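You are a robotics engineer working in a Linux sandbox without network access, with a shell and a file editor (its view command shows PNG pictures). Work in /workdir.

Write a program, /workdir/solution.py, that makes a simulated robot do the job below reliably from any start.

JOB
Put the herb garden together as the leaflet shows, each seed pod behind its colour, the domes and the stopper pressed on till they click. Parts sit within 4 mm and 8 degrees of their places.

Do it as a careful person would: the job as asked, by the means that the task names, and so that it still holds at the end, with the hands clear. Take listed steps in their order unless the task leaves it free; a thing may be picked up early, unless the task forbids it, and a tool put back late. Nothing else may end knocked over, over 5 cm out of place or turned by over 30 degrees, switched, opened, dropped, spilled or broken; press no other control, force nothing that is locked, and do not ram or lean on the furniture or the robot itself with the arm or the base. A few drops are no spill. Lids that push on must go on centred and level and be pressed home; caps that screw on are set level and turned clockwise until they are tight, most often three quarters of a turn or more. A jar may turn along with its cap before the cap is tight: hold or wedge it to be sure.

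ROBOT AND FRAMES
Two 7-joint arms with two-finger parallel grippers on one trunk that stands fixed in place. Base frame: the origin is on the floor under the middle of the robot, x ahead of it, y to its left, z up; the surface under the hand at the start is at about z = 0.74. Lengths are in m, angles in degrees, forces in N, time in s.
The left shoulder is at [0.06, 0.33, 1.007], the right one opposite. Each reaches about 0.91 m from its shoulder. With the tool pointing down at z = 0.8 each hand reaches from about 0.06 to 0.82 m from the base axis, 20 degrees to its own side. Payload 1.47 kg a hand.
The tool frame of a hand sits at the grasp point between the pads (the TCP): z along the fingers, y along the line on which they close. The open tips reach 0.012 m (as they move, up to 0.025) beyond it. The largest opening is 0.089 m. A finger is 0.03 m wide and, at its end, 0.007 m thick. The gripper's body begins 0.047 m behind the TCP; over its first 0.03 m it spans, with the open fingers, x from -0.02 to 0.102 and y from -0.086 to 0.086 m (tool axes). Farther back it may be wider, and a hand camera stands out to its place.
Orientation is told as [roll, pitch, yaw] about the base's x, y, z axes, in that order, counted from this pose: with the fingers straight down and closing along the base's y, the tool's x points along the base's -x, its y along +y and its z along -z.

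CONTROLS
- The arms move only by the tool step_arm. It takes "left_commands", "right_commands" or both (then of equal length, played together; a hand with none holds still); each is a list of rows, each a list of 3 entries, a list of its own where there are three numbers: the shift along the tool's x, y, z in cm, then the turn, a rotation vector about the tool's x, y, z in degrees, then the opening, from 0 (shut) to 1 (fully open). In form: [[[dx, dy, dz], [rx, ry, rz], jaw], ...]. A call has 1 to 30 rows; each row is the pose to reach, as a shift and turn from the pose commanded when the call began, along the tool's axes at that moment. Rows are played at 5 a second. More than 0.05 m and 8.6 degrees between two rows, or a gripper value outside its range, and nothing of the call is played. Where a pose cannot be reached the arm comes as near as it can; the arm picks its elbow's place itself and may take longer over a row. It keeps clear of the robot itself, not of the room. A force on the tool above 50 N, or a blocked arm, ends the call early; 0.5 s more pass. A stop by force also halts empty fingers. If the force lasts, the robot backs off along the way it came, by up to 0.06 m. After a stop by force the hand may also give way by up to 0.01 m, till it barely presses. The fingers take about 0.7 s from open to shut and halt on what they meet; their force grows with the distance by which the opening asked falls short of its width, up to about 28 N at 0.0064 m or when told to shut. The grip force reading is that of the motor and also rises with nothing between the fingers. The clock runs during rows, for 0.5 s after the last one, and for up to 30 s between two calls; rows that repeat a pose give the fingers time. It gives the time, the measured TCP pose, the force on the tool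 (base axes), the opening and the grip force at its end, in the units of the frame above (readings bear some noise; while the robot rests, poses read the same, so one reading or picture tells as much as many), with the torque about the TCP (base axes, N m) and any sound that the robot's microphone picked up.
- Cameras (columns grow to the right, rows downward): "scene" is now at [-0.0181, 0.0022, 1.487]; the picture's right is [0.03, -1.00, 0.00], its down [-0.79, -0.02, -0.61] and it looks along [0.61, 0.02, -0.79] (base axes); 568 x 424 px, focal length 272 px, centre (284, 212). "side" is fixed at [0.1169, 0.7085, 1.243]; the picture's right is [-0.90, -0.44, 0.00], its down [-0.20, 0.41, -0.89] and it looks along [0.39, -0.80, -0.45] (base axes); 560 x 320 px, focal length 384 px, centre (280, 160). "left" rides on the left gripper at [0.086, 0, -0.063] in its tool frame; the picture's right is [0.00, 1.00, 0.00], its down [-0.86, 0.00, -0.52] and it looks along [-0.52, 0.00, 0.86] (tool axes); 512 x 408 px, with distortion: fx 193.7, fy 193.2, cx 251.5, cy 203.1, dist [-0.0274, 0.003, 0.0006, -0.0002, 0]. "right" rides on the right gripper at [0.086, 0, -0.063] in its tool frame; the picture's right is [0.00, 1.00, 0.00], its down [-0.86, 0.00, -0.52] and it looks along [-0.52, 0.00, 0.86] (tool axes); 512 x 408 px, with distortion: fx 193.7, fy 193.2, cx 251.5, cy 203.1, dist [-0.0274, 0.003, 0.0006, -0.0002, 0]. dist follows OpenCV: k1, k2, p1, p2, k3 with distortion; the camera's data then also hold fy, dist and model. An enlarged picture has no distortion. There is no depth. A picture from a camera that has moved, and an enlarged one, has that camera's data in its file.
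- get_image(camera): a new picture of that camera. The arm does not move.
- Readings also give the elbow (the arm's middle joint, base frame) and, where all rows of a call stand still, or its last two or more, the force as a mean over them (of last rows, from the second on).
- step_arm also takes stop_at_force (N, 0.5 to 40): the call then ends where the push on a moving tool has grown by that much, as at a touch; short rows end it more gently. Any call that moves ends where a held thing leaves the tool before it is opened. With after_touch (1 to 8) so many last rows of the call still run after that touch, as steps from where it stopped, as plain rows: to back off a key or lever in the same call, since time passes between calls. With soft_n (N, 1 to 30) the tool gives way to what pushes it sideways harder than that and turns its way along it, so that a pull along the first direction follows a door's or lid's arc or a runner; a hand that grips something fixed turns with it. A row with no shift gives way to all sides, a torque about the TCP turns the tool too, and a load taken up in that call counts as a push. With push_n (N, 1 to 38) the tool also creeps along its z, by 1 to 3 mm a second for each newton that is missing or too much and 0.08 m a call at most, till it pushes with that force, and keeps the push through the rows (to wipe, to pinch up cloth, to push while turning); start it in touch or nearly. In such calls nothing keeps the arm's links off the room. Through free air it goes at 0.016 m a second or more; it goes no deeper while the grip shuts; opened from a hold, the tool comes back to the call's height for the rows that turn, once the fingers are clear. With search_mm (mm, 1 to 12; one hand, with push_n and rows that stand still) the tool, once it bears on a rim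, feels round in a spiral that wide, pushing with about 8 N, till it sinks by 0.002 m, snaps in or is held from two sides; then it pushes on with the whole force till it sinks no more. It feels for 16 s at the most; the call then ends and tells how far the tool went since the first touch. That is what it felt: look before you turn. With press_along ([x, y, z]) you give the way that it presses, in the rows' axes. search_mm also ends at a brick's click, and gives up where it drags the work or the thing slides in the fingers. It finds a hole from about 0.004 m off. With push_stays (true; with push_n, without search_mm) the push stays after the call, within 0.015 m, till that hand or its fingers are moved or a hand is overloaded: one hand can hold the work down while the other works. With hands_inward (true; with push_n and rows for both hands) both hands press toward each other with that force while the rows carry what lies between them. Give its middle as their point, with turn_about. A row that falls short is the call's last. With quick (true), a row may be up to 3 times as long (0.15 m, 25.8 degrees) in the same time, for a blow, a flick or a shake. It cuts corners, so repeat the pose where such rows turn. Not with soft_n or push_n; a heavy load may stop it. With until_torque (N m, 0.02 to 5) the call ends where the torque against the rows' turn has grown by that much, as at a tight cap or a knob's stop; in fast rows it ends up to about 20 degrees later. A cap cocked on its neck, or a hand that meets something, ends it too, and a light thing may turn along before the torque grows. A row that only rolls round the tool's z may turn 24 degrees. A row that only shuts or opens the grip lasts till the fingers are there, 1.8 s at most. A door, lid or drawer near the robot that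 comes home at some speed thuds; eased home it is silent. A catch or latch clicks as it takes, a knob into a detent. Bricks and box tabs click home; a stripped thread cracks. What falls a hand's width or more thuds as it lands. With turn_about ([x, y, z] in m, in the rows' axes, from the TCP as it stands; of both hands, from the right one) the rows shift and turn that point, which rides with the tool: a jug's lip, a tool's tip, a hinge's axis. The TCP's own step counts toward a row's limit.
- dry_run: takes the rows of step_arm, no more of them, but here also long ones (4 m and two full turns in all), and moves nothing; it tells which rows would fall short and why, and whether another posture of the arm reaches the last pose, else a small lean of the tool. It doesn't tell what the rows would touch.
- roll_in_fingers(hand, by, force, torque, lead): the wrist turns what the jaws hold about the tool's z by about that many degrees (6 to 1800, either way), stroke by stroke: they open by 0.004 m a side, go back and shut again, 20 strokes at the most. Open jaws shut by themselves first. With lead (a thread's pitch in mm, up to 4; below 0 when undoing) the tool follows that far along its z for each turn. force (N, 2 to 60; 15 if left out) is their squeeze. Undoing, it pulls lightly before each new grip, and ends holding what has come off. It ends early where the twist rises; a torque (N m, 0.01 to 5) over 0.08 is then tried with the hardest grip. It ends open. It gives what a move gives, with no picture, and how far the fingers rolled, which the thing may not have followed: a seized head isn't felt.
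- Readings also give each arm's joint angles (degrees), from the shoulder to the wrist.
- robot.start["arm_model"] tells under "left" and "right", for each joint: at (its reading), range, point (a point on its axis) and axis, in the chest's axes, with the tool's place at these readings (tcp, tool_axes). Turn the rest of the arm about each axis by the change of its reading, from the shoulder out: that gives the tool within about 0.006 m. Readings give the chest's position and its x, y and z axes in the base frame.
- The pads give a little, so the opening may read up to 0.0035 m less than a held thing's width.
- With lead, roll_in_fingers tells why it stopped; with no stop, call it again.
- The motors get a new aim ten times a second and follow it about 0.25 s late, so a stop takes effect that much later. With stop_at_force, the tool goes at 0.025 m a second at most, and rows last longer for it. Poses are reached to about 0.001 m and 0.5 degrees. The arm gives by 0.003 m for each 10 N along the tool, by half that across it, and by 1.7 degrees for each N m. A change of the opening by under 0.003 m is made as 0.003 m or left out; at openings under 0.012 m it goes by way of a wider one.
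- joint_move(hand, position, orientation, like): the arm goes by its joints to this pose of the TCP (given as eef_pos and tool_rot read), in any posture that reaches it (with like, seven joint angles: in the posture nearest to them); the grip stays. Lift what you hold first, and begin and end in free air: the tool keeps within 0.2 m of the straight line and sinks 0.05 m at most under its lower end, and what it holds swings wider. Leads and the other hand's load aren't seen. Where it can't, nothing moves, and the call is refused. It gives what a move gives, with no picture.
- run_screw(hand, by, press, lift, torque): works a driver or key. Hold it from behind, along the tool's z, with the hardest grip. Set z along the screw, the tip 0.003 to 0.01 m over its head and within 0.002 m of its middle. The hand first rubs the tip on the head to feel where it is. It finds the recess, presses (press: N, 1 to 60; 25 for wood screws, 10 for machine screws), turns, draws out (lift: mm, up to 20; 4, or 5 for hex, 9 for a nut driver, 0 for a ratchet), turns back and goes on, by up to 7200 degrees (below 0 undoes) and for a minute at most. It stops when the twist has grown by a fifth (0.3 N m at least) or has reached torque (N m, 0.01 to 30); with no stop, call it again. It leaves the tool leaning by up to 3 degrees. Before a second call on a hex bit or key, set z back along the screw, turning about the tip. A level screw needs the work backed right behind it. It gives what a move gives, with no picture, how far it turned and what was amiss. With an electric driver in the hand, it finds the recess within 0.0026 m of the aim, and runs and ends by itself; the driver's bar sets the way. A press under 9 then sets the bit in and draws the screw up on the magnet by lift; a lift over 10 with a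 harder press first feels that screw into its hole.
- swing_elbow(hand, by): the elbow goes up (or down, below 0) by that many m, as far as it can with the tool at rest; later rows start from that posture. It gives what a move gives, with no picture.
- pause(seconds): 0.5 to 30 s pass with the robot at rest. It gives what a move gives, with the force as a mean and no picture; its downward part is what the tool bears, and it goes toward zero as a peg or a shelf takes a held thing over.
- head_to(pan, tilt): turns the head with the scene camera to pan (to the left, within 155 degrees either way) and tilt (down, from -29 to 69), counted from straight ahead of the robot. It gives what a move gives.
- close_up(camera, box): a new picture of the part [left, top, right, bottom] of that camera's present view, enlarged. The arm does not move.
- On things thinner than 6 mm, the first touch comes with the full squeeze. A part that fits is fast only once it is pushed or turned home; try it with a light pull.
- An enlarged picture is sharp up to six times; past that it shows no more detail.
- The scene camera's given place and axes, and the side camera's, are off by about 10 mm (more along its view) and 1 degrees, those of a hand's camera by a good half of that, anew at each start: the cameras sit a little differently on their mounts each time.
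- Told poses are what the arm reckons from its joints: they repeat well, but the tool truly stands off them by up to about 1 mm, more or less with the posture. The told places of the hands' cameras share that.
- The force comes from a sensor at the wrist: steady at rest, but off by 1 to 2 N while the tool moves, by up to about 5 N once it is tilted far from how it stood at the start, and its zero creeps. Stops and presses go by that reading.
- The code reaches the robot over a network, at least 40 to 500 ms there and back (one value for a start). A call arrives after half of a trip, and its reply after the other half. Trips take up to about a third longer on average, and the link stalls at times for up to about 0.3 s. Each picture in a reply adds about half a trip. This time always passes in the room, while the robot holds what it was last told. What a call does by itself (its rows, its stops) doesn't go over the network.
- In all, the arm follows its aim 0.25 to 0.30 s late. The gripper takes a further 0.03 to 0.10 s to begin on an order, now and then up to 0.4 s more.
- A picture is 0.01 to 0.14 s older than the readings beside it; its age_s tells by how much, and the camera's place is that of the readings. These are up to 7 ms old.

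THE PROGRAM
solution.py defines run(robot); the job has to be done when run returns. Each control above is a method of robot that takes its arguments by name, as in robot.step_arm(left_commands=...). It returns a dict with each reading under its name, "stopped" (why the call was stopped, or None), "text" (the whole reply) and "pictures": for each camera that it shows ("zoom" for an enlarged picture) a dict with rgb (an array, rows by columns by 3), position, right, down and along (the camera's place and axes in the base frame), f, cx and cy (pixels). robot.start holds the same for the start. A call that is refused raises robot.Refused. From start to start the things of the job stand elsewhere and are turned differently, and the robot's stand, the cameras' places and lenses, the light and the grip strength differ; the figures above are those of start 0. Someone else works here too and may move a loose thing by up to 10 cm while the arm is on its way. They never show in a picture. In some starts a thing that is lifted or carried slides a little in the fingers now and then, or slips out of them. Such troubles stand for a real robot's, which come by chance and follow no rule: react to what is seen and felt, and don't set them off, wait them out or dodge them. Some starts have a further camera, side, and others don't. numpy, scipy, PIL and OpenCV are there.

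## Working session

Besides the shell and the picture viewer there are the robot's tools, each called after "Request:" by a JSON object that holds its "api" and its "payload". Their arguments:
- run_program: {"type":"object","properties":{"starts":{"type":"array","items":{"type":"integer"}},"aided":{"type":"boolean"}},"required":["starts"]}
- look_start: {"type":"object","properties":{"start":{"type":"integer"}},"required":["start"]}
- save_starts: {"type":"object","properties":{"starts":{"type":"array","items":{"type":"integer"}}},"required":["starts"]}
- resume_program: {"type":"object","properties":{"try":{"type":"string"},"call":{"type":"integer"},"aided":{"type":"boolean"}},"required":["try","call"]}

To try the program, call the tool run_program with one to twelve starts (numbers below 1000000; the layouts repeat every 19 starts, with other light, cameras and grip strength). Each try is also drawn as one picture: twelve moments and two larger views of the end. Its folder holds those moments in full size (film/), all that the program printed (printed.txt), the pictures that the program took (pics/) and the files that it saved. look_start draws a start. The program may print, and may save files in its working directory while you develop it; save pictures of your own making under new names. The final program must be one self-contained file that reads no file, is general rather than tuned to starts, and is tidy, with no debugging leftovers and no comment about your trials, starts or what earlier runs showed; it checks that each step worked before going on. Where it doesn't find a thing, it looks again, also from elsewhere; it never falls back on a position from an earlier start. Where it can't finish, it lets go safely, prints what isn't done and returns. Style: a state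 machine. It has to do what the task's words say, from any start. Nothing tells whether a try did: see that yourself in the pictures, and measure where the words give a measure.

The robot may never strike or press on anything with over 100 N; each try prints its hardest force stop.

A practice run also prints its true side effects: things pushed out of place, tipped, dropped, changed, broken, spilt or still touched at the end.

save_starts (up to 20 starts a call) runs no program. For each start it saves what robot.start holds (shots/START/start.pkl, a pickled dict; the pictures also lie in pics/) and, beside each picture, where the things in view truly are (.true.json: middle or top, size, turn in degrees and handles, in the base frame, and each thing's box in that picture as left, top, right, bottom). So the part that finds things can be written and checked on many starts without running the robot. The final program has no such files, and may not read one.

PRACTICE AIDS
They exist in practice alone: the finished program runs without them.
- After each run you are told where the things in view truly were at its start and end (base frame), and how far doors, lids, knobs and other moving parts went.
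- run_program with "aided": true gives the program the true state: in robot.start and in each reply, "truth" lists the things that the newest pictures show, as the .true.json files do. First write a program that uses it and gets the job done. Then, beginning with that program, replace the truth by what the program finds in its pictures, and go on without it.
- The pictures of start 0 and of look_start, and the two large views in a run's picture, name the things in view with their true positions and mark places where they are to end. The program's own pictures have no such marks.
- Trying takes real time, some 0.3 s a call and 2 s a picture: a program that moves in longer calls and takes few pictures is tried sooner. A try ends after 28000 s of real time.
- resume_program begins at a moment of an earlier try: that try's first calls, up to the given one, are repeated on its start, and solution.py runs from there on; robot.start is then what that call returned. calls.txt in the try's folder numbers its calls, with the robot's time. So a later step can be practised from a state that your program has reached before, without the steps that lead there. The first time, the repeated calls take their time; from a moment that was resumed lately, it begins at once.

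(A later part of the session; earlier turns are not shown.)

```bash
cd /workdir/dev; cat p4_hand.py p5_plan.py p5b_scene.py; cat tracer.py
```

```text
# ----------------------------------------------------------------------------------------------
# The hands
# ----------------------------------------------------------------------------------------------


class Setback(Exception):
    """A step did not work out."""


class Hand:
    """One arm with its gripper and camera."""

    FLIP = np.diag([-1.0, 1.0, -1.0])

    def __init__(self, robot, side):
        self.robot, self.side, start = robot, side, robot.start
        self.sign = 1 if side == "left" else -1
        self.arm = Kinematics(start["arm_model"][side], pose(start["chest position"], np.array(start["chest axes"]).T))
        self.jaw, self.held_width, self.clicked = FULL_OPENING, 0.0, False
        self.read(start)
        picture = start["pictures"][side]
        self.lens = inverse(self.pose) @ camera_pose(picture)
        self.focal, self.centre = picture["f"], np.array([picture["cx"], picture["cy"]])
        self.size = np.array(picture["rgb"].shape[1::-1])
        self.mount, self.wood, self.calibrated = np.eye(4), None, False

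    @property
    def height(self):
        return self.pose[2, 3]

    @property
    def pads(self):
        """A level frame between the ends of the fingers, with x toward the camera's side."""
        return flat_pose(*apply(self.pose, (0, 0, tip_reach(self.opening) - 6 * MM)), bearing(self.pose[:3, 0]))

    def read(self, reply, asked=None):
        """Takes in a reply.  Moves count from `goal`: the pose asked for if it was reached, else the one read."""
        angles = Rotation.from_euler("xyz", reply[self.side + "_tool_rot"], degrees=True)
        self.pose = pose(reply[self.side + "_eef_pos"], angles.as_matrix() @ self.FLIP)
        self.joints = np.array(reply[self.side + "_joint angles"])
        self.force = np.array(reply[self.side + "_force"])
        self.opening = reply[self.side + "_grip_width"]
        self.stopped = reply.get("stopped")
        reached = asked is not None and not self.stopped and length(asked[:3, 3] - self.pose[:3, 3]) < 2.5 * MM
        self.goal = asked if reached and length(turn_vector(asked[:3, :3].T @ self.pose[:3, :3])) < 1 else self.pose
        self.clicked |= any(word in str(reply.get("heard")) for word in ("snap", "click"))
        if self.held_width and self.opening < self.held_width / 2:
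            self.held_width = 0.0
            raise Setback("the part slipped out of the fingers")

    def move(self, target=None, jaw=None, step=0.04, rest=1, **options):
        """Goes straight to a pose, in rows no longer than `step`, and rests there for some rows."""
        target = self.goal if target is None else target
        self.jaw = self.jaw if jaw is None else min(jaw, FULL_OPENING)
        way = inverse(self.goal) @ target
        shift, twist = way[:3, 3], turn_vector(way[:3, :3])
        count = max(1, math.ceil(length(shift) / step), math.ceil(length(twist) / 8))
        shares = np.minimum(np.arange(1, count + rest + 1) / count, 1)[:30]
        rows = [[(100 * share * shift).tolist(), (share * twist).tolist(), self.jaw / FULL_OPENING] for share in shares]
        self.read(self.robot.step_arm(**{self.side + "_commands": rows}, **options), None if options else target)
        if self.stopped and not options:
            raise Setback(f"the {self.side} hand was stopped: {self.stopped}")
        if count > 30 and not self.stopped:
            self.move(target, None, step, rest, **options)

    def lower(self, height, force=3.0):
        """Goes gently straight down toward a height; tells whether it met something on the way."""
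        self.move(raised(self.goal, height - self.goal[2, 3]), step=4 * MM, stop_at_force=force)
        return bool(self.stopped)

    def lift(self, height, idle):
        """Lifts what it holds and tells whether that came free; if more hangs on it, sets it down again."""
        start = self.pose
        self.move(raised(start, height), step=0.01, rest=3)
        free = self.force[2] > idle[2] - 3
        if not free:
            self.move(start, step=4 * MM)
        return free

    def press(self, force, idle, **options):
        """Presses straight down on what it touches, then eases off; `idle` is the force read in free air."""
        down = (self.pose[:3, :3].T @ -UP).tolist()
        self.move(rest=9, push_n=float(np.clip(force + idle[2], 1, 38)), press_along=down, **options)
        self.move(rest=7, push_n=float(max(1, 1 + idle[2])), press_along=down)

    def swing(self, target, joints, splits=3):
        """Goes to a pose by the joints, into the posture nearest to the given one, if need be in stages."""
        angles = Rotation.from_matrix(target[:3, :3] @ self.FLIP).as_euler("xyz", degrees=True)
        try:
            reply = self.robot.joint_move(hand=self.side, position=target[:3, 3].tolist(),
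                                          orientation=angles.tolist(), like=joints.tolist())
        except self.robot.Refused:
            if not splits:
                return self.move(target)
            halfway = (self.joints + joints) / 2
            self.swing(self.arm.forward(halfway[None])[0][0], halfway, splits - 1)
            return self.swing(target, joints, splits - 1)
        self.read(reply, target)
        if self.stopped:
            raise Setback(f"the {self.side} hand was stopped: {self.stopped}")

    def picture(self, box):
        reply = self.robot.close_up(camera=self.side, box=[int(round(edge)) for edge in box])
        return View(reply["pictures"]["zoom"], self)

    def look(self, point, radius):
        """An enlarged picture of what lies round a point."""
        seen = apply(inverse(self.pose @ self.lens @ self.mount), point)
        depth = max(seen[2], 0.03)
        half = np.clip(2 * self.focal * radius / depth / self.size[1], 1 / 6, 1) * self.size / 2
        middle = np.clip(self.centre + self.focal * seen[:2] / depth, half, self.size - half)
        return self.picture([*(middle - half), *(middle + half)])


# ----------------------------------------------------------------------------------------------
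# Room to move
# ----------------------------------------------------------------------------------------------


@functools.lru_cache(maxsize=64)
def hand_points(opening):
    """Points all over the fingers, the gripper, its camera and the wrist, in the tool's frame."""
    boxes = [((x - a / 2, y - b / 2, z), (x + a / 2, y + b / 2, z + c), 4 + b / 4)
             for x, y, z, a, b, c in finger_boxes(opening)]
    boxes += [((-20, -55, -80), (102, 55, -47), 11), ((-40, -55, -170), (55, 55, -77), 16),
              ((-65, -65, -300), (65, 65, -170), 30)]
    return MM * np.concatenate([lattice(*box) for box in boxes])


class Terrain:
    """The heights of all that stands on the table, as they are and widened by several margins."""

    CELL, CORNER, SIZE = 2 * MM, np.array([0.0, -0.9]), (560, 900)
    PLOT = 4    # cells to the side of a plot, the unit of coarser maps
    MARGINS = (2, 4, 8, 16, 28)
    COSTS = np.array([np.inf, 1.0, 0.5, 0.2, 0.05, 0.0])

    def __init__(self, fixtures, things):
        heights = np.full(self.SIZE, TABLE, np.float32)
        triangles = np.concatenate([np.zeros((0, 3, 3))] + [apply(t.pose, t.shape.triangles) for t in things])
        for triangle in triangles[np.argsort(triangles[..., 2].max(1))]:
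            cv2.fillConvexPoly(heights, self.cells(triangle)[:, ::-1].astype(np.int32), triangle[:, 2].max())
        self.heights = np.maximum(heights, fixtures)
        self.widened = [cv2.dilate(self.heights, disc(round(margin * MM / self.CELL))) for margin in self.MARGINS]

    @classmethod
    def cells(cls, points):
        return np.clip(((points[..., :2] - cls.CORNER) / cls.CELL).round(), 0, np.subtract(cls.SIZE, 1)).astype(int)

    @classmethod
    def plots(cls, height):
        """The middles of all plots, at a height."""
        index = np.dstack(np.indices(np.floor_divide(cls.SIZE, cls.PLOT)))
        return np.insert((index + 0.5) * cls.PLOT * cls.CELL + cls.CORNER, 2, height, -1)

    def headroom(self, points, margin=None):
        """How far each set of points (last but one axis) stays above the terrain."""
        heights = self.heights if margin is None else self.widened[self.MARGINS.index(margin)]
        return (points[..., 2] - heights[tuple(np.moveaxis(self.cells(points), -1, 0))]).min(-1)

    def crowding(self, points):
        """A cost for each set of points that grows as they come nearer to anything."""
        return self.COSTS[sum(self.headroom(points, margin) > 0.5 * MM for margin in self.MARGINS)]


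def map_fixtures(views, things):
    """Heights of the large things on the table that are no parts of the kit.

    They stand where no view shows the ground, and reach up as far as no view sees past them.
    """
    layers = [np.where(covered(view, things, 5), np.nan, bareness(view)) for view in views]
    bare = best_sample(views, layers, Terrain.plots(TABLE))
    standing = ndimage.binary_opening(ndimage.binary_closing(bare < 0.3), np.ones((5, 5)))
    heights = np.zeros(standing.shape, np.float32)
    for z in TABLE + np.arange(0, 0.28, 0.02):
        standing &= ~ndimage.binary_opening(best_sample(views, layers, Terrain.plots(z)) > 0.3)
        heights[standing] = z + 0.02
    return np.kron(heights, np.ones((Terrain.PLOT,) * 2, np.float32))


def map_floors(views, things):
    """For each plot, the height of the open table or open tray that the views show there; else NaN."""
    masks = [covered(view, things, 2) for view in views]
    wood, tray = (best_sample(views, [np.where(mask, np.nan, likeness(view, *ground)) for view, mask in zip(views, masks)],
                              Terrain.plots(TABLE)) for ground in (WOOD, TRAY))
    open_ = [ndimage.binary_erosion(ndimage.median_filter((one > 0.4) & (one > other), 3), np.ones((5, 5)))
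             for one, other in ((wood, tray), (tray, wood))]
    return np.select(open_, (TABLE, TRAY_FLOOR), np.nan)


def tool_costs(hand, tools, opening, terrain, lift, least_room=-0.15):
    """How awkward it is to come down on each of many tool poses from `lift` above; infinite if it can't be done."""
    costs, joints = np.full(len(tools), np.inf), np.zeros((len(tools), 7))
    index = np.flatnonzero((tools[:, 2, 2] < -0.4) & (np.abs(tools[:, 2, 1]) < 0.2)
                           & (length(tools[:, :2, 3] - hand.arm.shoulder[:2]) < 0.9))
    if len(index):
        costs[index] = terrain.crowding(spread_out(hand_points(opening), tools[index]))
        index = index[np.isfinite(costs[index])]
    if len(index):
        found, room = hand.arm.inverse(np.concatenate([tools[index], [raised(tool, lift) for tool in tools[index]]]))
        room = np.minimum(*np.split(room, 2))
        joints[index] = found[:len(index)]
        costs[index] += np.where(room > least_room, 1.2 * (1 - room) ** 2, np.inf)
    return costs, joints


def ladder(hand, tool, points, seed=None):
    """A tool pose raised ever higher over the loose parts, as far as the arm reaches, each with its joints."""
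    lifts = TABLE + LOOSE_HEIGHT - apply(tool, points)[:, 2].min() + np.arange(0, 0.34, 0.02)
    poses = [raised(tool, max(0, lift)) for lift in lifts]
    return [(place, joints) for place, joints, room in zip(poses, *hand.arm.inverse(poses, seed)) if room > -0.3]


def route(hand, target, terrain, load):
    """A low and clear way to a pose: a pose to rise to, then poses with their joints to swing to."""
    points = np.concatenate([hand_points(round(hand.opening, 3)), load])
    halfway = (hand.pose[:3, 3] + target[:3, 3]) / 2
    inward = 0.12 * unit((hand.arm.shoulder - halfway) * (1, 1, 0))
    first = ladder(hand, hand.pose, points, hand.joints) or [(hand.pose, hand.joints)]
    last = ladder(hand, target, points)
    ways = [[first, last]] + [[first, ladder(hand, pose(place, target[:3, :3]), points), last]
                              for place in (hand.pose[:3, 3], halfway + inward)]
    best, most = None, 2 * MM
    for level, way in sorted(itertools.product(range(17), range(3)), key=lambda pair: pair[0] + 4 * pair[1]):
        if all(ways[way]) and most < 0.028:
            stops = [rungs[min(level, len(rungs) - 1)] for rungs in ways[way]]
            path = np.concatenate([np.linspace(a[1], b[1], 50) for a, b in zip(stops, stops[1:])])
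            headroom = terrain.headroom(spread_out(points, hand.arm.forward(path)[0]), 16).min()
            if headroom > most + 2 * MM:
                best, most = stops, headroom
    if best is None:
        raise Setback(f"there is no clear way for the {hand.side} hand")
    return best[0][0], best[1:]


# ----------------------------------------------------------------------------------------------
# What is known of the table
# ----------------------------------------------------------------------------------------------


class Scene:
    """The garden as far as it is built, the loose parts, and the heights of everything else."""

    def __init__(self):
        self.seats, self.herbs = leaflet(HERBS), None
        self.built, self.loose, self.lost = {}, [], []
        self.fixtures, self.floors = np.full(Terrain.SIZE, TABLE + 0.15, np.float32), None
        self.random = np.random.default_rng(0)
        self.extent = np.zeros((0, 2))     # points that are known to lie over the table

    def things(self, *without):
        return [thing for thing in [*self.built.values(), *self.loose] if thing not in without]

    def terrain(self, *without):
        return Terrain(self.fixtures, self.things(*without))

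    def open_seats(self):
        return [seat for seat in self.seats if seat.name not in self.built]

    def missing(self, kind):
        """How many parts of a kind are still to be found."""
        return sum(seat.kind is kind for seat in self.open_seats()) - sum(thing.kind is kind for thing in self.loose)

    def lose(self, things):
        self.lost += things
        self.loose = [thing for thing in self.loose if thing not in things]

    def seat_places(self, seat):
        """The poses in which a part sits rightly in a seat."""
        places = self.built["tank"].pose @ seat.pose @ seat.kind.likes
        return places[places[:, 2, 2] > 0.9]

    def spare_places(self, kind, rest, count):
        """Poses in which a part may be put aside on open ground, mostly where both hands reach well."""
        spots = Terrain.plots(0)[np.isfinite(self.floors)]
        spots = spots[spatial.Delaunay(self.extent).find_simplex(spots[:, :2]) >= 0].repeat(4, 0)
        footprint, places = np.concatenate([rest.inside, rest.beside[0]]), []
        for x, y, _ in spots[np.argsort(length(spots) + self.random.uniform(0, 1, len(spots)) ** 0.3)]:
            yaw = self.random.uniform(0, 360)
            floors = self.floors[tuple((Terrain.cells(apply(flat_pose(x, y, 0, yaw), footprint)) // Terrain.PLOT).T)]
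            if np.ptp(floors) == 0 and len(places) < count:
                places.append(flat_pose(x, y, floors[0], yaw) @ rest.pose)
        return places

    def move_garden(self, motion):
        """Moves all that is built along the table, as far as a motion does."""
        tank = self.built["tank"].pose
        moved = motion @ tank
        motion = flat_pose(*moved[:2, 3], TABLE, bearing(moved[:3, 0])) @ inverse(tank)
        for thing in self.built.values():
            thing.pose = motion @ thing.pose

    def find_garden(self, views):
        """Finds where the garden stands, by its deck once that is on and else by its tank."""
        kind = KINDS["deck" if "deck" in self.built else "tank"]
        base = self.built.get(kind.name)
        guesses = [base.pose] if base else []
        for thing in detect(views, kind, self.loose, 1, base.pose[2, 3] if base else TABLE, 0):
            guesses += [thing.pose, thing.twin]
        fits = [Fit(showing(views, guess[:3, 3], 0), kind.shape, guess, (2, 2, 0, 0, 0, 1), guess, self.things(base))
                for guess in guesses]
        if not any(fit.quality > 0.25 for fit in fits):
            raise Setback(f"the {kind.name} is not in sight")
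        fit = likeliest(*fits, doubt=1.15 if base else 1)
        if base is None:
            self.built[kind.name] = Thing(kind, fit.pose)
        elif fit.guess is not base.pose:
            self.move_garden(fit.pose @ inverse(base.pose))

    def take_stock(self, views):
        """Finds the garden and all the loose parts that are not where they were last seen."""
        self.lose([thing for thing in self.loose if not still_there(views, thing, self.things(thing))])
        self.find_garden(views)
        for kind in KINDS.values():
            if self.missing(kind):
                self.loose += detect(views, kind, self.things(), self.missing(kind))
        self.lost = [thing for thing in self.lost if self.missing(thing.kind)]
        self.fixtures, self.floors = map_fixtures(views, self.things()), map_floors(views, self.things())
        self.extent = np.concatenate([self.extent] + [apply(t.pose, t.shape.corners[::7])[:, :2] for t in self.things()])
        if "deck" in self.built and self.herbs is None:
            self.herbs = read_labels(views, self.built["deck"])
            self.seats = leaflet(self.herbs)




# ======== development trace (not part of the program) ========
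import os, time, pickle
np.set_printoptions(precision=2, suppress=True, linewidth=200)
_T = dict(truth={}, n=0, state='', t=0, all=None, fits=[], scenes={})
_print = print; _log = open('log.txt', 'w')
def print(*a):
    _print(*a, file=_log, flush=True)
    if not str(a[0]).startswith(('  ', '[')): _print(f'[{_T["n"]}]', *a)
def _truth(lst):
    out = []
    for t in lst:
        n = t['name']; x, y, z = t['centre']
        if 'tray' in n or 'leaf' in n: continue
        out.append((n, np.array(t['centre']), t['yaw'], t['tilt'], t['foot_top_z']))
    return out
class _Rb:
    def __init__(s, r): s._r = r; s.start = r.start; s.Refused = r.Refused
    def __getattr__(s, k):
        f = getattr(s._r, k)
        def g(**kw):
            try: r = f(**kw)
            except s.Refused as e: print('refused', k, str(e)[:80]); raise
            _T['n'] += 1; _T['t'] = r.get('time_s', _T['t']); _T['last'] = r
            if r.get('heard') or (r.get('stopped') and 'stop_at_force' not in kw): print('    call' if r.get('heard') == 'snap' else 'call', _T['n'], k, 'heard', r.get('heard'), 'stopped', r.get('stopped'))
            if k == 'close_up': _T['truth'] = r.get('truth') or []
            return r
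        return g
def _wrap_state(name):
    f = getattr(Gardener, name)
    def g(self):
        _T['state'] = name; _T['g'] = self
        if name in ('choose', 'recover', 'survey', 'finish', 'press', 'put_aside'): print(f'[{_T["n"]} {_T["t"]:.0f}s cpu{time.process_time():.0f}] {name}')
        if name == 'choose': _T['scenes'][_T['n']] = dict(built={k: (t.kind.name, t.pose) for k, t in self.scene.built.items()}, loose=[(t.kind.name, t.pose) for t in self.scene.loose],
            floors=self.scene.floors, extent=self.scene.extent, setbacks=self.setbacks, fixtures=self.scene.fixtures[::4, ::4].copy(), hand=self.hand.side, picks=list(self.picks))
        r = f(self)
        if name == 'choose' and r.name == 'APPROACH':
            T = self.thing.pose @ self.grip.tool
            print('  ==', self.seat.name, self.hand.side, 'at', self.thing.middle * 1000, 'heading %.0f lean %.0f' % (bearing(np.cross(UP, T[:3, 1])), math.degrees(math.asin(T[2, 0]))))
        if name == 'grasp': print('    call', _T['n'], 'width %.1f' % (self.hand.opening * 1000))
        if name == 'carry': T = self.aim; print('    call', _T['n'], 'place heading %.0f lean %.0f' % (bearing(np.cross(UP, T[:3, 1])), math.degrees(math.asin(T[2, 0]))), self.hand.joints.round())
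        return r
    setattr(Gardener, name, g)
for _s in State:
    if _s.name != 'DONE': _wrap_state(_s.name.lower())
_fit = Fit.__init__
def _fit2(self, views, shape, guess, spread, frame=None, others=(), **kw):
    _fit(self, views, shape, guess, spread, frame, others, **kw)
    import sys
    if any(sys._getframe(k).f_code.co_name in ('detect', 'find_stray') for k in (1, 2)) or not views: return
    name = [k for k, v in globals().items() if v is shape and k.isupper()][0]
    print(f'    {_T["n"]} {_T["state"]:8s} {name:7s} q{self.quality:.2f} n{self.count} d{self.change}')
    v = views[-1]; fn = f'f{_T["n"]:03d}_{_T["state"]}.jpg'
    im = cv2.imread(fn) if os.path.exists(fn) else np.clip(v.image, 0, 255).astype('u1')[..., ::-1].copy()
    for u, w in v.edge_points(shape, self.pose, others, 150)[1]: cv2.circle(im, (int(u * 16), int(w * 16)), 12, (0, 0, 255), -1, cv2.LINE_AA, 4)
    cv2.imwrite(fn, im, [cv2.IMWRITE_JPEG_QUALITY, 92])
    _T['fits'].append(dict(n=_T['n'], state=_T['state'], name=name, views=[u.n for u in views], guess=guess, spread=spread, frame=frame, pose=self.pose, q=self.quality,
                           others=[(o.kind.name, o.pose) for o in others]))
Fit.__init__ = _fit2
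_view = View.__init__
_T['views'] = {}
def _view2(self, picture, hand):
    _view(self, picture, hand); self.n = _T['n']
    _T['views'][self.n] = dict({k: v for k, v in picture.items() if k != 'rgb'}, T=hand.pose, w=hand.opening, side=hand.side, state=_T['state'], truth=_T['truth'])
View.__init__ = _view2
_lower = Hand.lower
def _lower2(self, height, *a, **kw):
    r = _lower(self, height, *a, **kw); print(f'    {_T["n"]} {_T["state"]:8s} lower {r} -> {(self.height - height) * 1000:.1f} F{self.force}'); return r
Hand.lower = _lower2
_lift = Hand.lift
def _lift2(self, height, idle):
    r = _lift(self, height, idle); print(f'    {_T["n"]} {_T["state"]:8s} lift {r} dF{self.force - idle}'); return r
Hand.lift = _lift2
_press = Hand.press
def _press2(self, force, idle, **kw):
    p = self.pose[:3, 3]; r = _press(self, force, idle, **kw); print(f'    {_T["n"]} {_T["state"]:8s} press {force} idle{idle} moved{(self.pose[:3, 3] - p) * 1000} F{self.force}'); return r
Hand.press = _press2
_stock = Scene.take_stock
def _stock2(self, *a, **kw):
    r = _stock(self, *a, **kw); print('    stock', *[f'{t.kind.name}{(t.middle * 1000).round().astype(int)}t{angle_between(t.pose[:3, 2], UP):.0f}' for t in self.things() if t in self.loose or t.kind.name == 'tank'], [s.kind.name for s in self.seats[5:8]]); return r
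Scene.take_stock = _stock2
_sm = solve_mount
def solve_mount(fits):
    M, P, gap = _sm(fits); print('    mount', M[:3, 3] * 1000, turn_vector(M[:3, :3]), 'gap %.2f' % gap); return M, P, gap
_run = run
def run(robot):
    try: _run(_Rb(robot))
    finally:
        g = _T.get('g')
        pickle.dump(dict(fits=_T['fits'], scenes=_T['scenes'], views=_T['views'], hands={h.side: (h.mount, h.wood, h.lens) for h in g.hands}), open('trace.pkl', 'wb'))
```

```bash
cd /workdir/dev; cat e18.py; cat rp.py; ls ../runs | tail -20; grep -n "post\|POST" ../runs/034_start3/log.txt | tail -70
```

```text
# post insertions: last align fit of each try vs truth, and what the touch found
from rp import *
import re
np.set_printoptions(precision=1,suppress=True,linewidth=200)
for name in sys.argv[1:]:
    R=Run(name); log=open(R.dir+'/log.txt').read().split('\n'); print(name)
    F=R.t['fits']
    for i,l in enumerate(log):
        m=re.match(r'\s+(\d+) insert\s+lower',l)
        if not m or 'align' not in log[i-1] or 'TANK' not in log[i-1] or 'POST' not in log[i-2]: continue
        n=int(log[i-1].split()[0]); fs=[f for f in F if f['n']==n]; p=fs[0] if fs[0]['q']*1.1>=fs[1]['q'] else fs[1]; t=fs[2]
        V=R.t['views'][n]; T=V['T']; ah=unit(T[:3,0]*(1,1,0)); A=np.array([ah,np.cross(UP,ah),UP])
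        tr={x['name']:x for x in V['truth']}; tp=tr.get('lamp post'); tt=tr.get('herb garden tank')
        sock=apply(flat_pose(*tt['centre'],tt['yaw']),(0,0.073-0.0145,0.035)) if tt else np.zeros(3)
        ep=A@(apply(p['pose'],POST.middle)-tp['centre'])*1000; es=A@(apply(t['pose'],(0,0.073,0.07))-sock)*1000
        seq=[]
        for k in log[i:i+14]:
            if 'insert' not in k: break
            seq.append('%.1f'%(float(k.split('->')[1].split()[0])-7) if 'lower' in k else 'p'+k.split('moved')[1].split(']')[0].replace(' ',',').replace(',,',',').replace('[,','[')+']')
        print(' ',n,'lean %.0f'%math.degrees(math.asin(T[2,0])),'post err',ep,'tilt',tp['tilt'],'T' if p is fs[1] else '','sock err',es,'q%.2f %.2f'%(p['q'],t['q']),*seq)
from data import *
import glob,json
MOUNTS=pickle.load(open('/workdir/dev/M.pkl','rb'))
class Run:
    def __init__(s,name):
        s.dir=sorted(glob.glob(f'/workdir/runs/{name}*'))[0]; s.t=pickle.load(open(s.dir+'/trace.pkl','rb')); s.cache={}
        s.files=sorted(glob.glob(s.dir+'/pics/*_zoom.png'),key=lambda f:int(f.split('/')[-1].split('_')[0])); s.ns=sorted(s.t['views'])
    def view(s,n):
        if n not in s.cache:
            d=dict(s.t['views'][n]); d['rgb']=cv2.imread(s.files[s.ns.index(n)])[...,::-1]
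            m,w,l=s.t['hands'][d['side']]; m=MOUNTS.get((s.dir.split('/')[-1],d['side']),m); h=FakeHand(d['T'],d['w'],m); h.wood=w; h.lens=l; h.side=d['side']
            v=View(d,h); v.n=n; v.truth=d['truth']; s.cache[n]=v
        return s.cache[n]
    def fits(s,state=None,name=None): return [f for f in s.t['fits'] if state in (None,f['state']) and name in (None,f['name'])]
    def refit(s,f,**kw):
        a=dict(views=[s.view(n) for n in f['views']],shape=globals()[f['name']],guess=f['guess'],spread=f['spread'],frame=f['frame'],others=[Thing(KINDS[k],T) for k,T in f['others']]); a.update(kw)
        return Fit(**a)
026_start32
026_start34
027_start32
028_start32
029_start14
029_start20
029_start27
029_start30
029_start32
029_start34
029_start36
029_start40
030_start32
031_start32
032_start32
033_start32
034_start2
034_start3
034_start4
034_start5
53:    stock tank[513 100 775]t0 deck[536 330 760]t0 lamp[ 567 -219  762]t0 post[ 550 -313  752]t90 filter[653 459 770]t0 basket[502 465 766]t0 basket[578 462 766]t0 basket[426 468 766]t0 basil[ 418 -249  773]t0 chive[ 400 -126  773]t0 thyme[ 409 -187  774]t0 stopper[ 491 -267  755]t0 dome[ 460 -107  761]t0 dome[564 -99 762]t0 dome[641 -88 762]t0 ['basil', 'chive', 'thyme']
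111:    134 survey   POST    q0.66 n124 d[ 0.24 -0.25  1.11 -0.    0.    0.01]
125:    stock tank[513  96 775]t0 lamp[ 567 -219  762]t0 post[ 550 -313  752]t90 basket[502 465 766]t0 basket[578 462 766]t0 basket[426 468 766]t0 basil[ 418 -249  773]t0 chive[ 400 -126  773]t0 thyme[ 409 -187  774]t0 stopper[ 491 -267  755]t0 dome[ 460 -107  761]t0 dome[564 -99 762]t0 dome[641 -88 762]t0 ['basil', 'chive', 'thyme']
185:    204 survey   POST    q0.66 n124 d[ 0.28 -0.25  0.66  0.    0.    0.  ]
196:    stock tank[513  97 775]t0 lamp[ 567 -219  762]t0 post[ 550 -313  752]t90 basil[ 418 -249  773]t0 chive[ 400 -126  773]t0 thyme[ 409 -187  774]t0 stopper[ 491 -267  755]t0 dome[ 460 -107  761]t0 dome[564 -99 762]t0 dome[641 -88 762]t0 basket[468 337 766]t0 ['basil', 'chive', 'thyme']
235:    254 survey   POST    q0.66 n124 d[ 0.09  0.    0.97  0.    0.   -0.02]
245:    stock tank[513  97 775]t0 lamp[ 567 -219  762]t0 post[ 550 -313  752]t90 chive[ 400 -126  773]t0 thyme[ 409 -187  774]t0 stopper[ 491 -267  755]t0 dome[ 460 -107  761]t0 dome[564 -99 762]t0 dome[641 -88 762]t0 basil[563 -24 771]t0 ['basil', 'chive', 'thyme']
383:    402 survey   POST    q0.67 n124 d[ 0.14 -0.12  0.97  0.    0.   -0.  ]
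388:    stock tank[516  96 775]t0 lamp[ 567 -219  762]t0 post[ 550 -313  752]t90 stopper[ 491 -267  755]t0 dome[ 425 -148  763]t0 ['basil', 'chive', 'thyme']
412:    447 survey   POST    q0.62 n218 d[ 0.09 -0.16  1.11  0.    0.    0.02]
418:    stock tank[516  96 775]t0 lamp[ 567 -219  762]t0 post[ 550 -313  752]t90 stopper[ 491 -267  755]t0 dome[412 384 766]t90 ['basil', 'chive', 'thyme']
467:  == post right at [ 550.42 -312.54  752.  ] heading 8 lean 45
468:    496 approach POST    q0.86 n160 d[ 1.71 -0.01  0.    0.    0.   -0.07]
469:    496 approach POST    q0.90 n160 d[ 2.07 -0.08 -1.65 -0.9  -0.9  -0.05]
470:    496 approach POST    q0.50 n155 d[-2.03 -3.71 -0.    0.    0.   -0.08]
472:    499 grasp    POST    q0.72 n153 d[ 0.12 -0.15  0.   -0.    0.   -0.04]
473:    499 grasp    POST    q0.77 n152 d[-0.87 -0.27 -0.72 -0.05 -1.3  -0.1 ]
474:    499 grasp    POST    q0.47 n149 d[-3.26 -3.42  0.    0.    0.   -0.49]
478:    505 feel     POST    q0.63 n104 d[ 0.    0.41  3.2   0.06  0.   -0.01]
479:    505 feel     POST    q0.67 n104 d[ 0.    0.41  4.71  0.14 -0.79 -0.01]
482:    510 align    POST    q0.61 n106 d[-0.   -0.31 -1.57 -0.03  0.   -0.  ]
483:    510 align    POST    q0.75 n104 d[ 0.    0.03  3.04 -0.09 -2.41 -0.02]
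485:    513 align    POST    q0.86 n124 d[ 0.    0.2   1.01 -0.08  0.   -0.01]
486:    513 align    POST    q0.87 n125 d[ 0.    0.3   0.92 -0.14  0.05 -0.02]
491:post: the part does not go in
494:    522 feel     POST    q0.70 n105 d[ 0.    0.13 -0.15  0.12  0.   -0.01]
495:    522 feel     POST    q0.71 n105 d[ 0.    0.06  0.55  0.18 -0.41 -0.02]
498:    527 align    POST    q0.67 n108 d[ 0.   -0.63 -0.77 -0.07 -0.    0.02]
499:    527 align    POST    q0.71 n104 d[ 0.   -0.48  2.35 -0.04 -1.66  0.02]
501:    530 align    POST    q0.75 n130 d[0.   0.37 0.1  0.06 0.   0.  ]
502:    530 align    POST    q0.87 n127 d[ 0.    0.3   4.22 -0.05 -2.19  0.01]
504:    532 align    POST    q0.89 n127 d[ 0.    0.08  0.07 -0.04  0.   -0.01]
505:    532 align    POST    q0.89 n127 d[ 0.    0.11  0.15 -0.06 -0.05 -0.01]
510:post: the part does not go in
513:    541 feel     POST    q0.69 n106 d[0.   0.04 0.32 0.08 0.   0.01]
514:    541 feel     POST    q0.72 n106 d[ 0.    0.05  1.17  0.08 -0.5   0.02]
517:    546 align    POST    q0.67 n108 d[ 0.   -0.12 -1.36 -0.1   0.    0.01]
518:    546 align    POST    q0.73 n105 d[ 0.   -0.07  1.22 -0.01 -1.37 -0.  ]
520:    549 align    POST    q0.77 n130 d[ 0.   -0.24  0.52 -0.    0.    0.01]
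521:    549 align    POST    q0.87 n125 d[ 0.    0.74  4.01 -0.21 -1.82  0.04]
523:    551 align    POST    q0.84 n126 d[ 0.   -0.13  0.11 -0.11  0.    0.03]
524:    551 align    POST    q0.85 n126 d[ 0.    0.03 -0.65 -0.16  0.43  0.06]
526:    553 align    POST    q0.84 n126 d[ 0.    0.08 -0.1  -0.05  0.    0.03]
527:    553 align    POST    q0.85 n126 d[ 0.    0.18 -0.67 -0.08  0.32  0.06]
532:    561 check    POST    q0.71 n106 d[-0.41 -0.58  0.2   0.26 -0.06 -0.04]
533:    561 check    POST    q0.70 n108 d[-0.35 -2.12  0.12 -0.12 -0.09 -0.19]
548:    574 align    POST    q0.76 n74 d[-1.64  0.27  0.07 -0.2   0.25 -0.14]
551:    577 align    POST    q0.84 n153 d[-0.45 -0.28  0.01 -0.05  0.22  0.03]
554:    579 align    POST    q0.88 n223 d[-0.3  -0.29  0.   -0.04  0.2   0.02]
```

```bash
cd /workdir/dev; sed -n 466,535p ../runs/034_start3/log.txt; python e18.py 034_start3 034_start4 034_start5 029_start14 029_start20 029_start27 029_start30 029_start34 029_start36 029_start40
```

```text
[493 921s cpu123] choose
  == post right at [ 550.42 -312.54  752.  ] heading 8 lean 45
    496 approach POST    q0.86 n160 d[ 1.71 -0.01  0.    0.    0.   -0.07]
    496 approach POST    q0.90 n160 d[ 2.07 -0.08 -1.65 -0.9  -0.9  -0.05]
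    496 approach POST    q0.50 n155 d[-2.03 -3.71 -0.    0.    0.   -0.08]
    498 grasp    lower False -> 0.1 F[ 0.1 -0.3  0.4]
    499 grasp    POST    q0.72 n153 d[ 0.12 -0.15  0.   -0.    0.   -0.04]
    499 grasp    POST    q0.77 n152 d[-0.87 -0.27 -0.72 -0.05 -1.3  -0.1 ]
    499 grasp    POST    q0.47 n149 d[-3.26 -3.42  0.    0.    0.   -0.49]
    501 grasp    lift True dF[ 0.1  0.  -0.7]
    call 501 width 23.9
    call 504 place heading -92 lean -45 [ 21.   6.   5. 118.  57.  47.  81.]
    505 feel     POST    q0.63 n104 d[ 0.    0.41  3.2   0.06  0.   -0.01]
    505 feel     POST    q0.67 n104 d[ 0.    0.41  4.71  0.14 -0.79 -0.01]
    505 feel     TANK    q0.62 n182 d[0.74 0.59 0.   0.   0.   0.05]
    507 feel     lower True -> 16.5 F[ 0.2 -0.4  0.5]
    510 align    POST    q0.61 n106 d[-0.   -0.31 -1.57 -0.03  0.   -0.  ]
    510 align    POST    q0.75 n104 d[ 0.    0.03  3.04 -0.09 -2.41 -0.02]
    510 align    TANK    q0.64 n177 d[ 0.8   0.45  0.   -0.    0.   -0.02]
    513 align    POST    q0.86 n124 d[ 0.    0.2   1.01 -0.08  0.   -0.01]
    513 align    POST    q0.87 n125 d[ 0.    0.3   0.92 -0.14  0.05 -0.02]
    513 align    TANK    q0.71 n283 d[ 0.63  0.67  0.    0.    0.   -0.03]
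    515 insert   lower True -> 50.1 F[ 0.1 -0.4  0.7]
    517 insert   press 5 idle[ 0.2 -0.2 -0.2] moved[ 0.  -0.9 -0.1] F[ 0.2 -0.1 -0.4]
    518 insert   lift True dF[ 0.2  0.2 -0.2]
post: the part does not go in
[518 964s cpu125] recover
    call 521 place heading -92 lean -47 [ 20.   7.   6. 119.  60.  47.  78.]
    522 feel     POST    q0.70 n105 d[ 0.    0.13 -0.15  0.12  0.   -0.01]
    522 feel     POST    q0.71 n105 d[ 0.    0.06  0.55  0.18 -0.41 -0.02]
    522 feel     TANK    q0.57 n193 d[ 0.08 -0.43  0.    0.    0.    0.28]
    524 feel     lower True -> 18.2 F[ 0.3 -0.2  0.5]
    527 align    POST    q0.67 n108 d[ 0.   -0.63 -0.77 -0.07 -0.    0.02]
    527 align    POST    q0.71 n104 d[ 0.   -0.48  2.35 -0.04 -1.66  0.02]
    527 align    TANK    q0.60 n214 d[-0.18 -0.79  0.    0.    0.    0.54]
    530 align    POST    q0.75 n130 d[0.   0.37 0.1  0.06 0.   0.  ]
    530 align    POST    q0.87 n127 d[ 0.    0.3   4.22 -0.05 -2.19  0.01]
    530 align    TANK    q0.67 n280 d[ 0.02 -0.23  0.   -0.    0.   -0.06]
    532 align    POST    q0.89 n127 d[ 0.    0.08  0.07 -0.04  0.   -0.01]
    532 align    POST    q0.89 n127 d[ 0.    0.11  0.15 -0.06 -0.05 -0.01]
    532 align    TANK    q0.72 n396 d[ 0.05 -0.16  0.    0.    0.    0.02]
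    534 insert   lower True -> 49.9 F[ 0.3 -0.4  0.6]
    536 insert   press 5 idle[ 0.3 -0.1 -0.3] moved[-0.6 -0.3 -0.3] F[ 0.2  0.  -0.1]
    537 insert   lift True dF[ 0.1  0.  -0.2]
post: the part does not go in
[537 992s cpu127] recover
    call 540 place heading -92 lean -47 [ 19.   7.   6. 119.  61.  48.  77.]
    541 feel     POST    q0.69 n106 d[0.   0.04 0.32 0.08 0.   0.01]
    541 feel     POST    q0.72 n106 d[ 0.    0.05  1.17  0.08 -0.5   0.02]
    541 feel     TANK    q0.63 n176 d[0.06 0.08 0.   0.   0.   0.13]
    543 feel     lower True -> 18.3 F[ 0.4 -0.3  0.7]
    546 align    POST    q0.67 n108 d[ 0.   -0.12 -1.36 -0.1   0.    0.01]
    546 align    POST    q0.73 n105 d[ 0.   -0.07  1.22 -0.01 -1.37 -0.  ]
    546 align    TANK    q0.67 n176 d[ 0.19 -0.16  0.    0.    0.    0.02]
    549 align    POST    q0.77 n130 d[ 0.   -0.24  0.52 -0.    0.    0.01]
    549 align    POST    q0.87 n125 d[ 0.    0.74  4.01 -0.21 -1.82  0.04]
    549 align    TANK    q0.70 n289 d[ 0.25  0.19  0.   -0.    0.    0.18]
    551 align    POST    q0.84 n126 d[ 0.   -0.13  0.11 -0.11  0.    0.03]
    551 align    POST    q0.85 n126 d[ 0.    0.03 -0.65 -0.16  0.43  0.06]
    551 align    TANK    q0.69 n416 d[0.19 0.05 0.   0.   0.   0.1 ]
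    553 align    POST    q0.84 n126 d[ 0.    0.08 -0.1  -0.05  0.    0.03]
    553 align    POST    q0.85 n126 d[ 0.    0.18 -0.67 -0.08  0.32  0.06]
    553 align    TANK    q0.72 n536 d[0.16 0.06 0.   0.   0.   0.14]
    555 insert   lower True -> 47.0 F[ 0.2 -0.1 -0.3]
    557 insert   press 5 idle[ 0.3  0.1 -0.3] moved[  0.2   0.2 -21.9] F[ 0.9 -0.5 -0.3]
    558 insert   lower True -> 9.4 F[ 0.4 -0.2  0.8]
    561 check    POST    q0.71 n106 d[-0.41 -0.58  0.2   0.26 -0.06 -0.04]
    561 check    POST    q0.70 n108 d[-0.35 -2.12  0.12 -0.12 -0.09 -0.19]
[561 1026s cpu129] choose
  == lamp right at [ 567.09 -218.92  762.5 ] heading 8 lean 0
034_start3Traceback (most recent call last):
  File "/workdir/dev/e18.py", line 19, in <module>
    seq.append('%.1f'%(float(k.split('->')[1].split()[0])-7) if 'lower' in k else 'p'+k.split('moved')[1].split(']')[0].replace(' ',',').replace(',,',',').replace('[,','[')+']')
                                                                                      ~~~~~~~~~~~~~~~~^^^
IndexError: list index out of range
```

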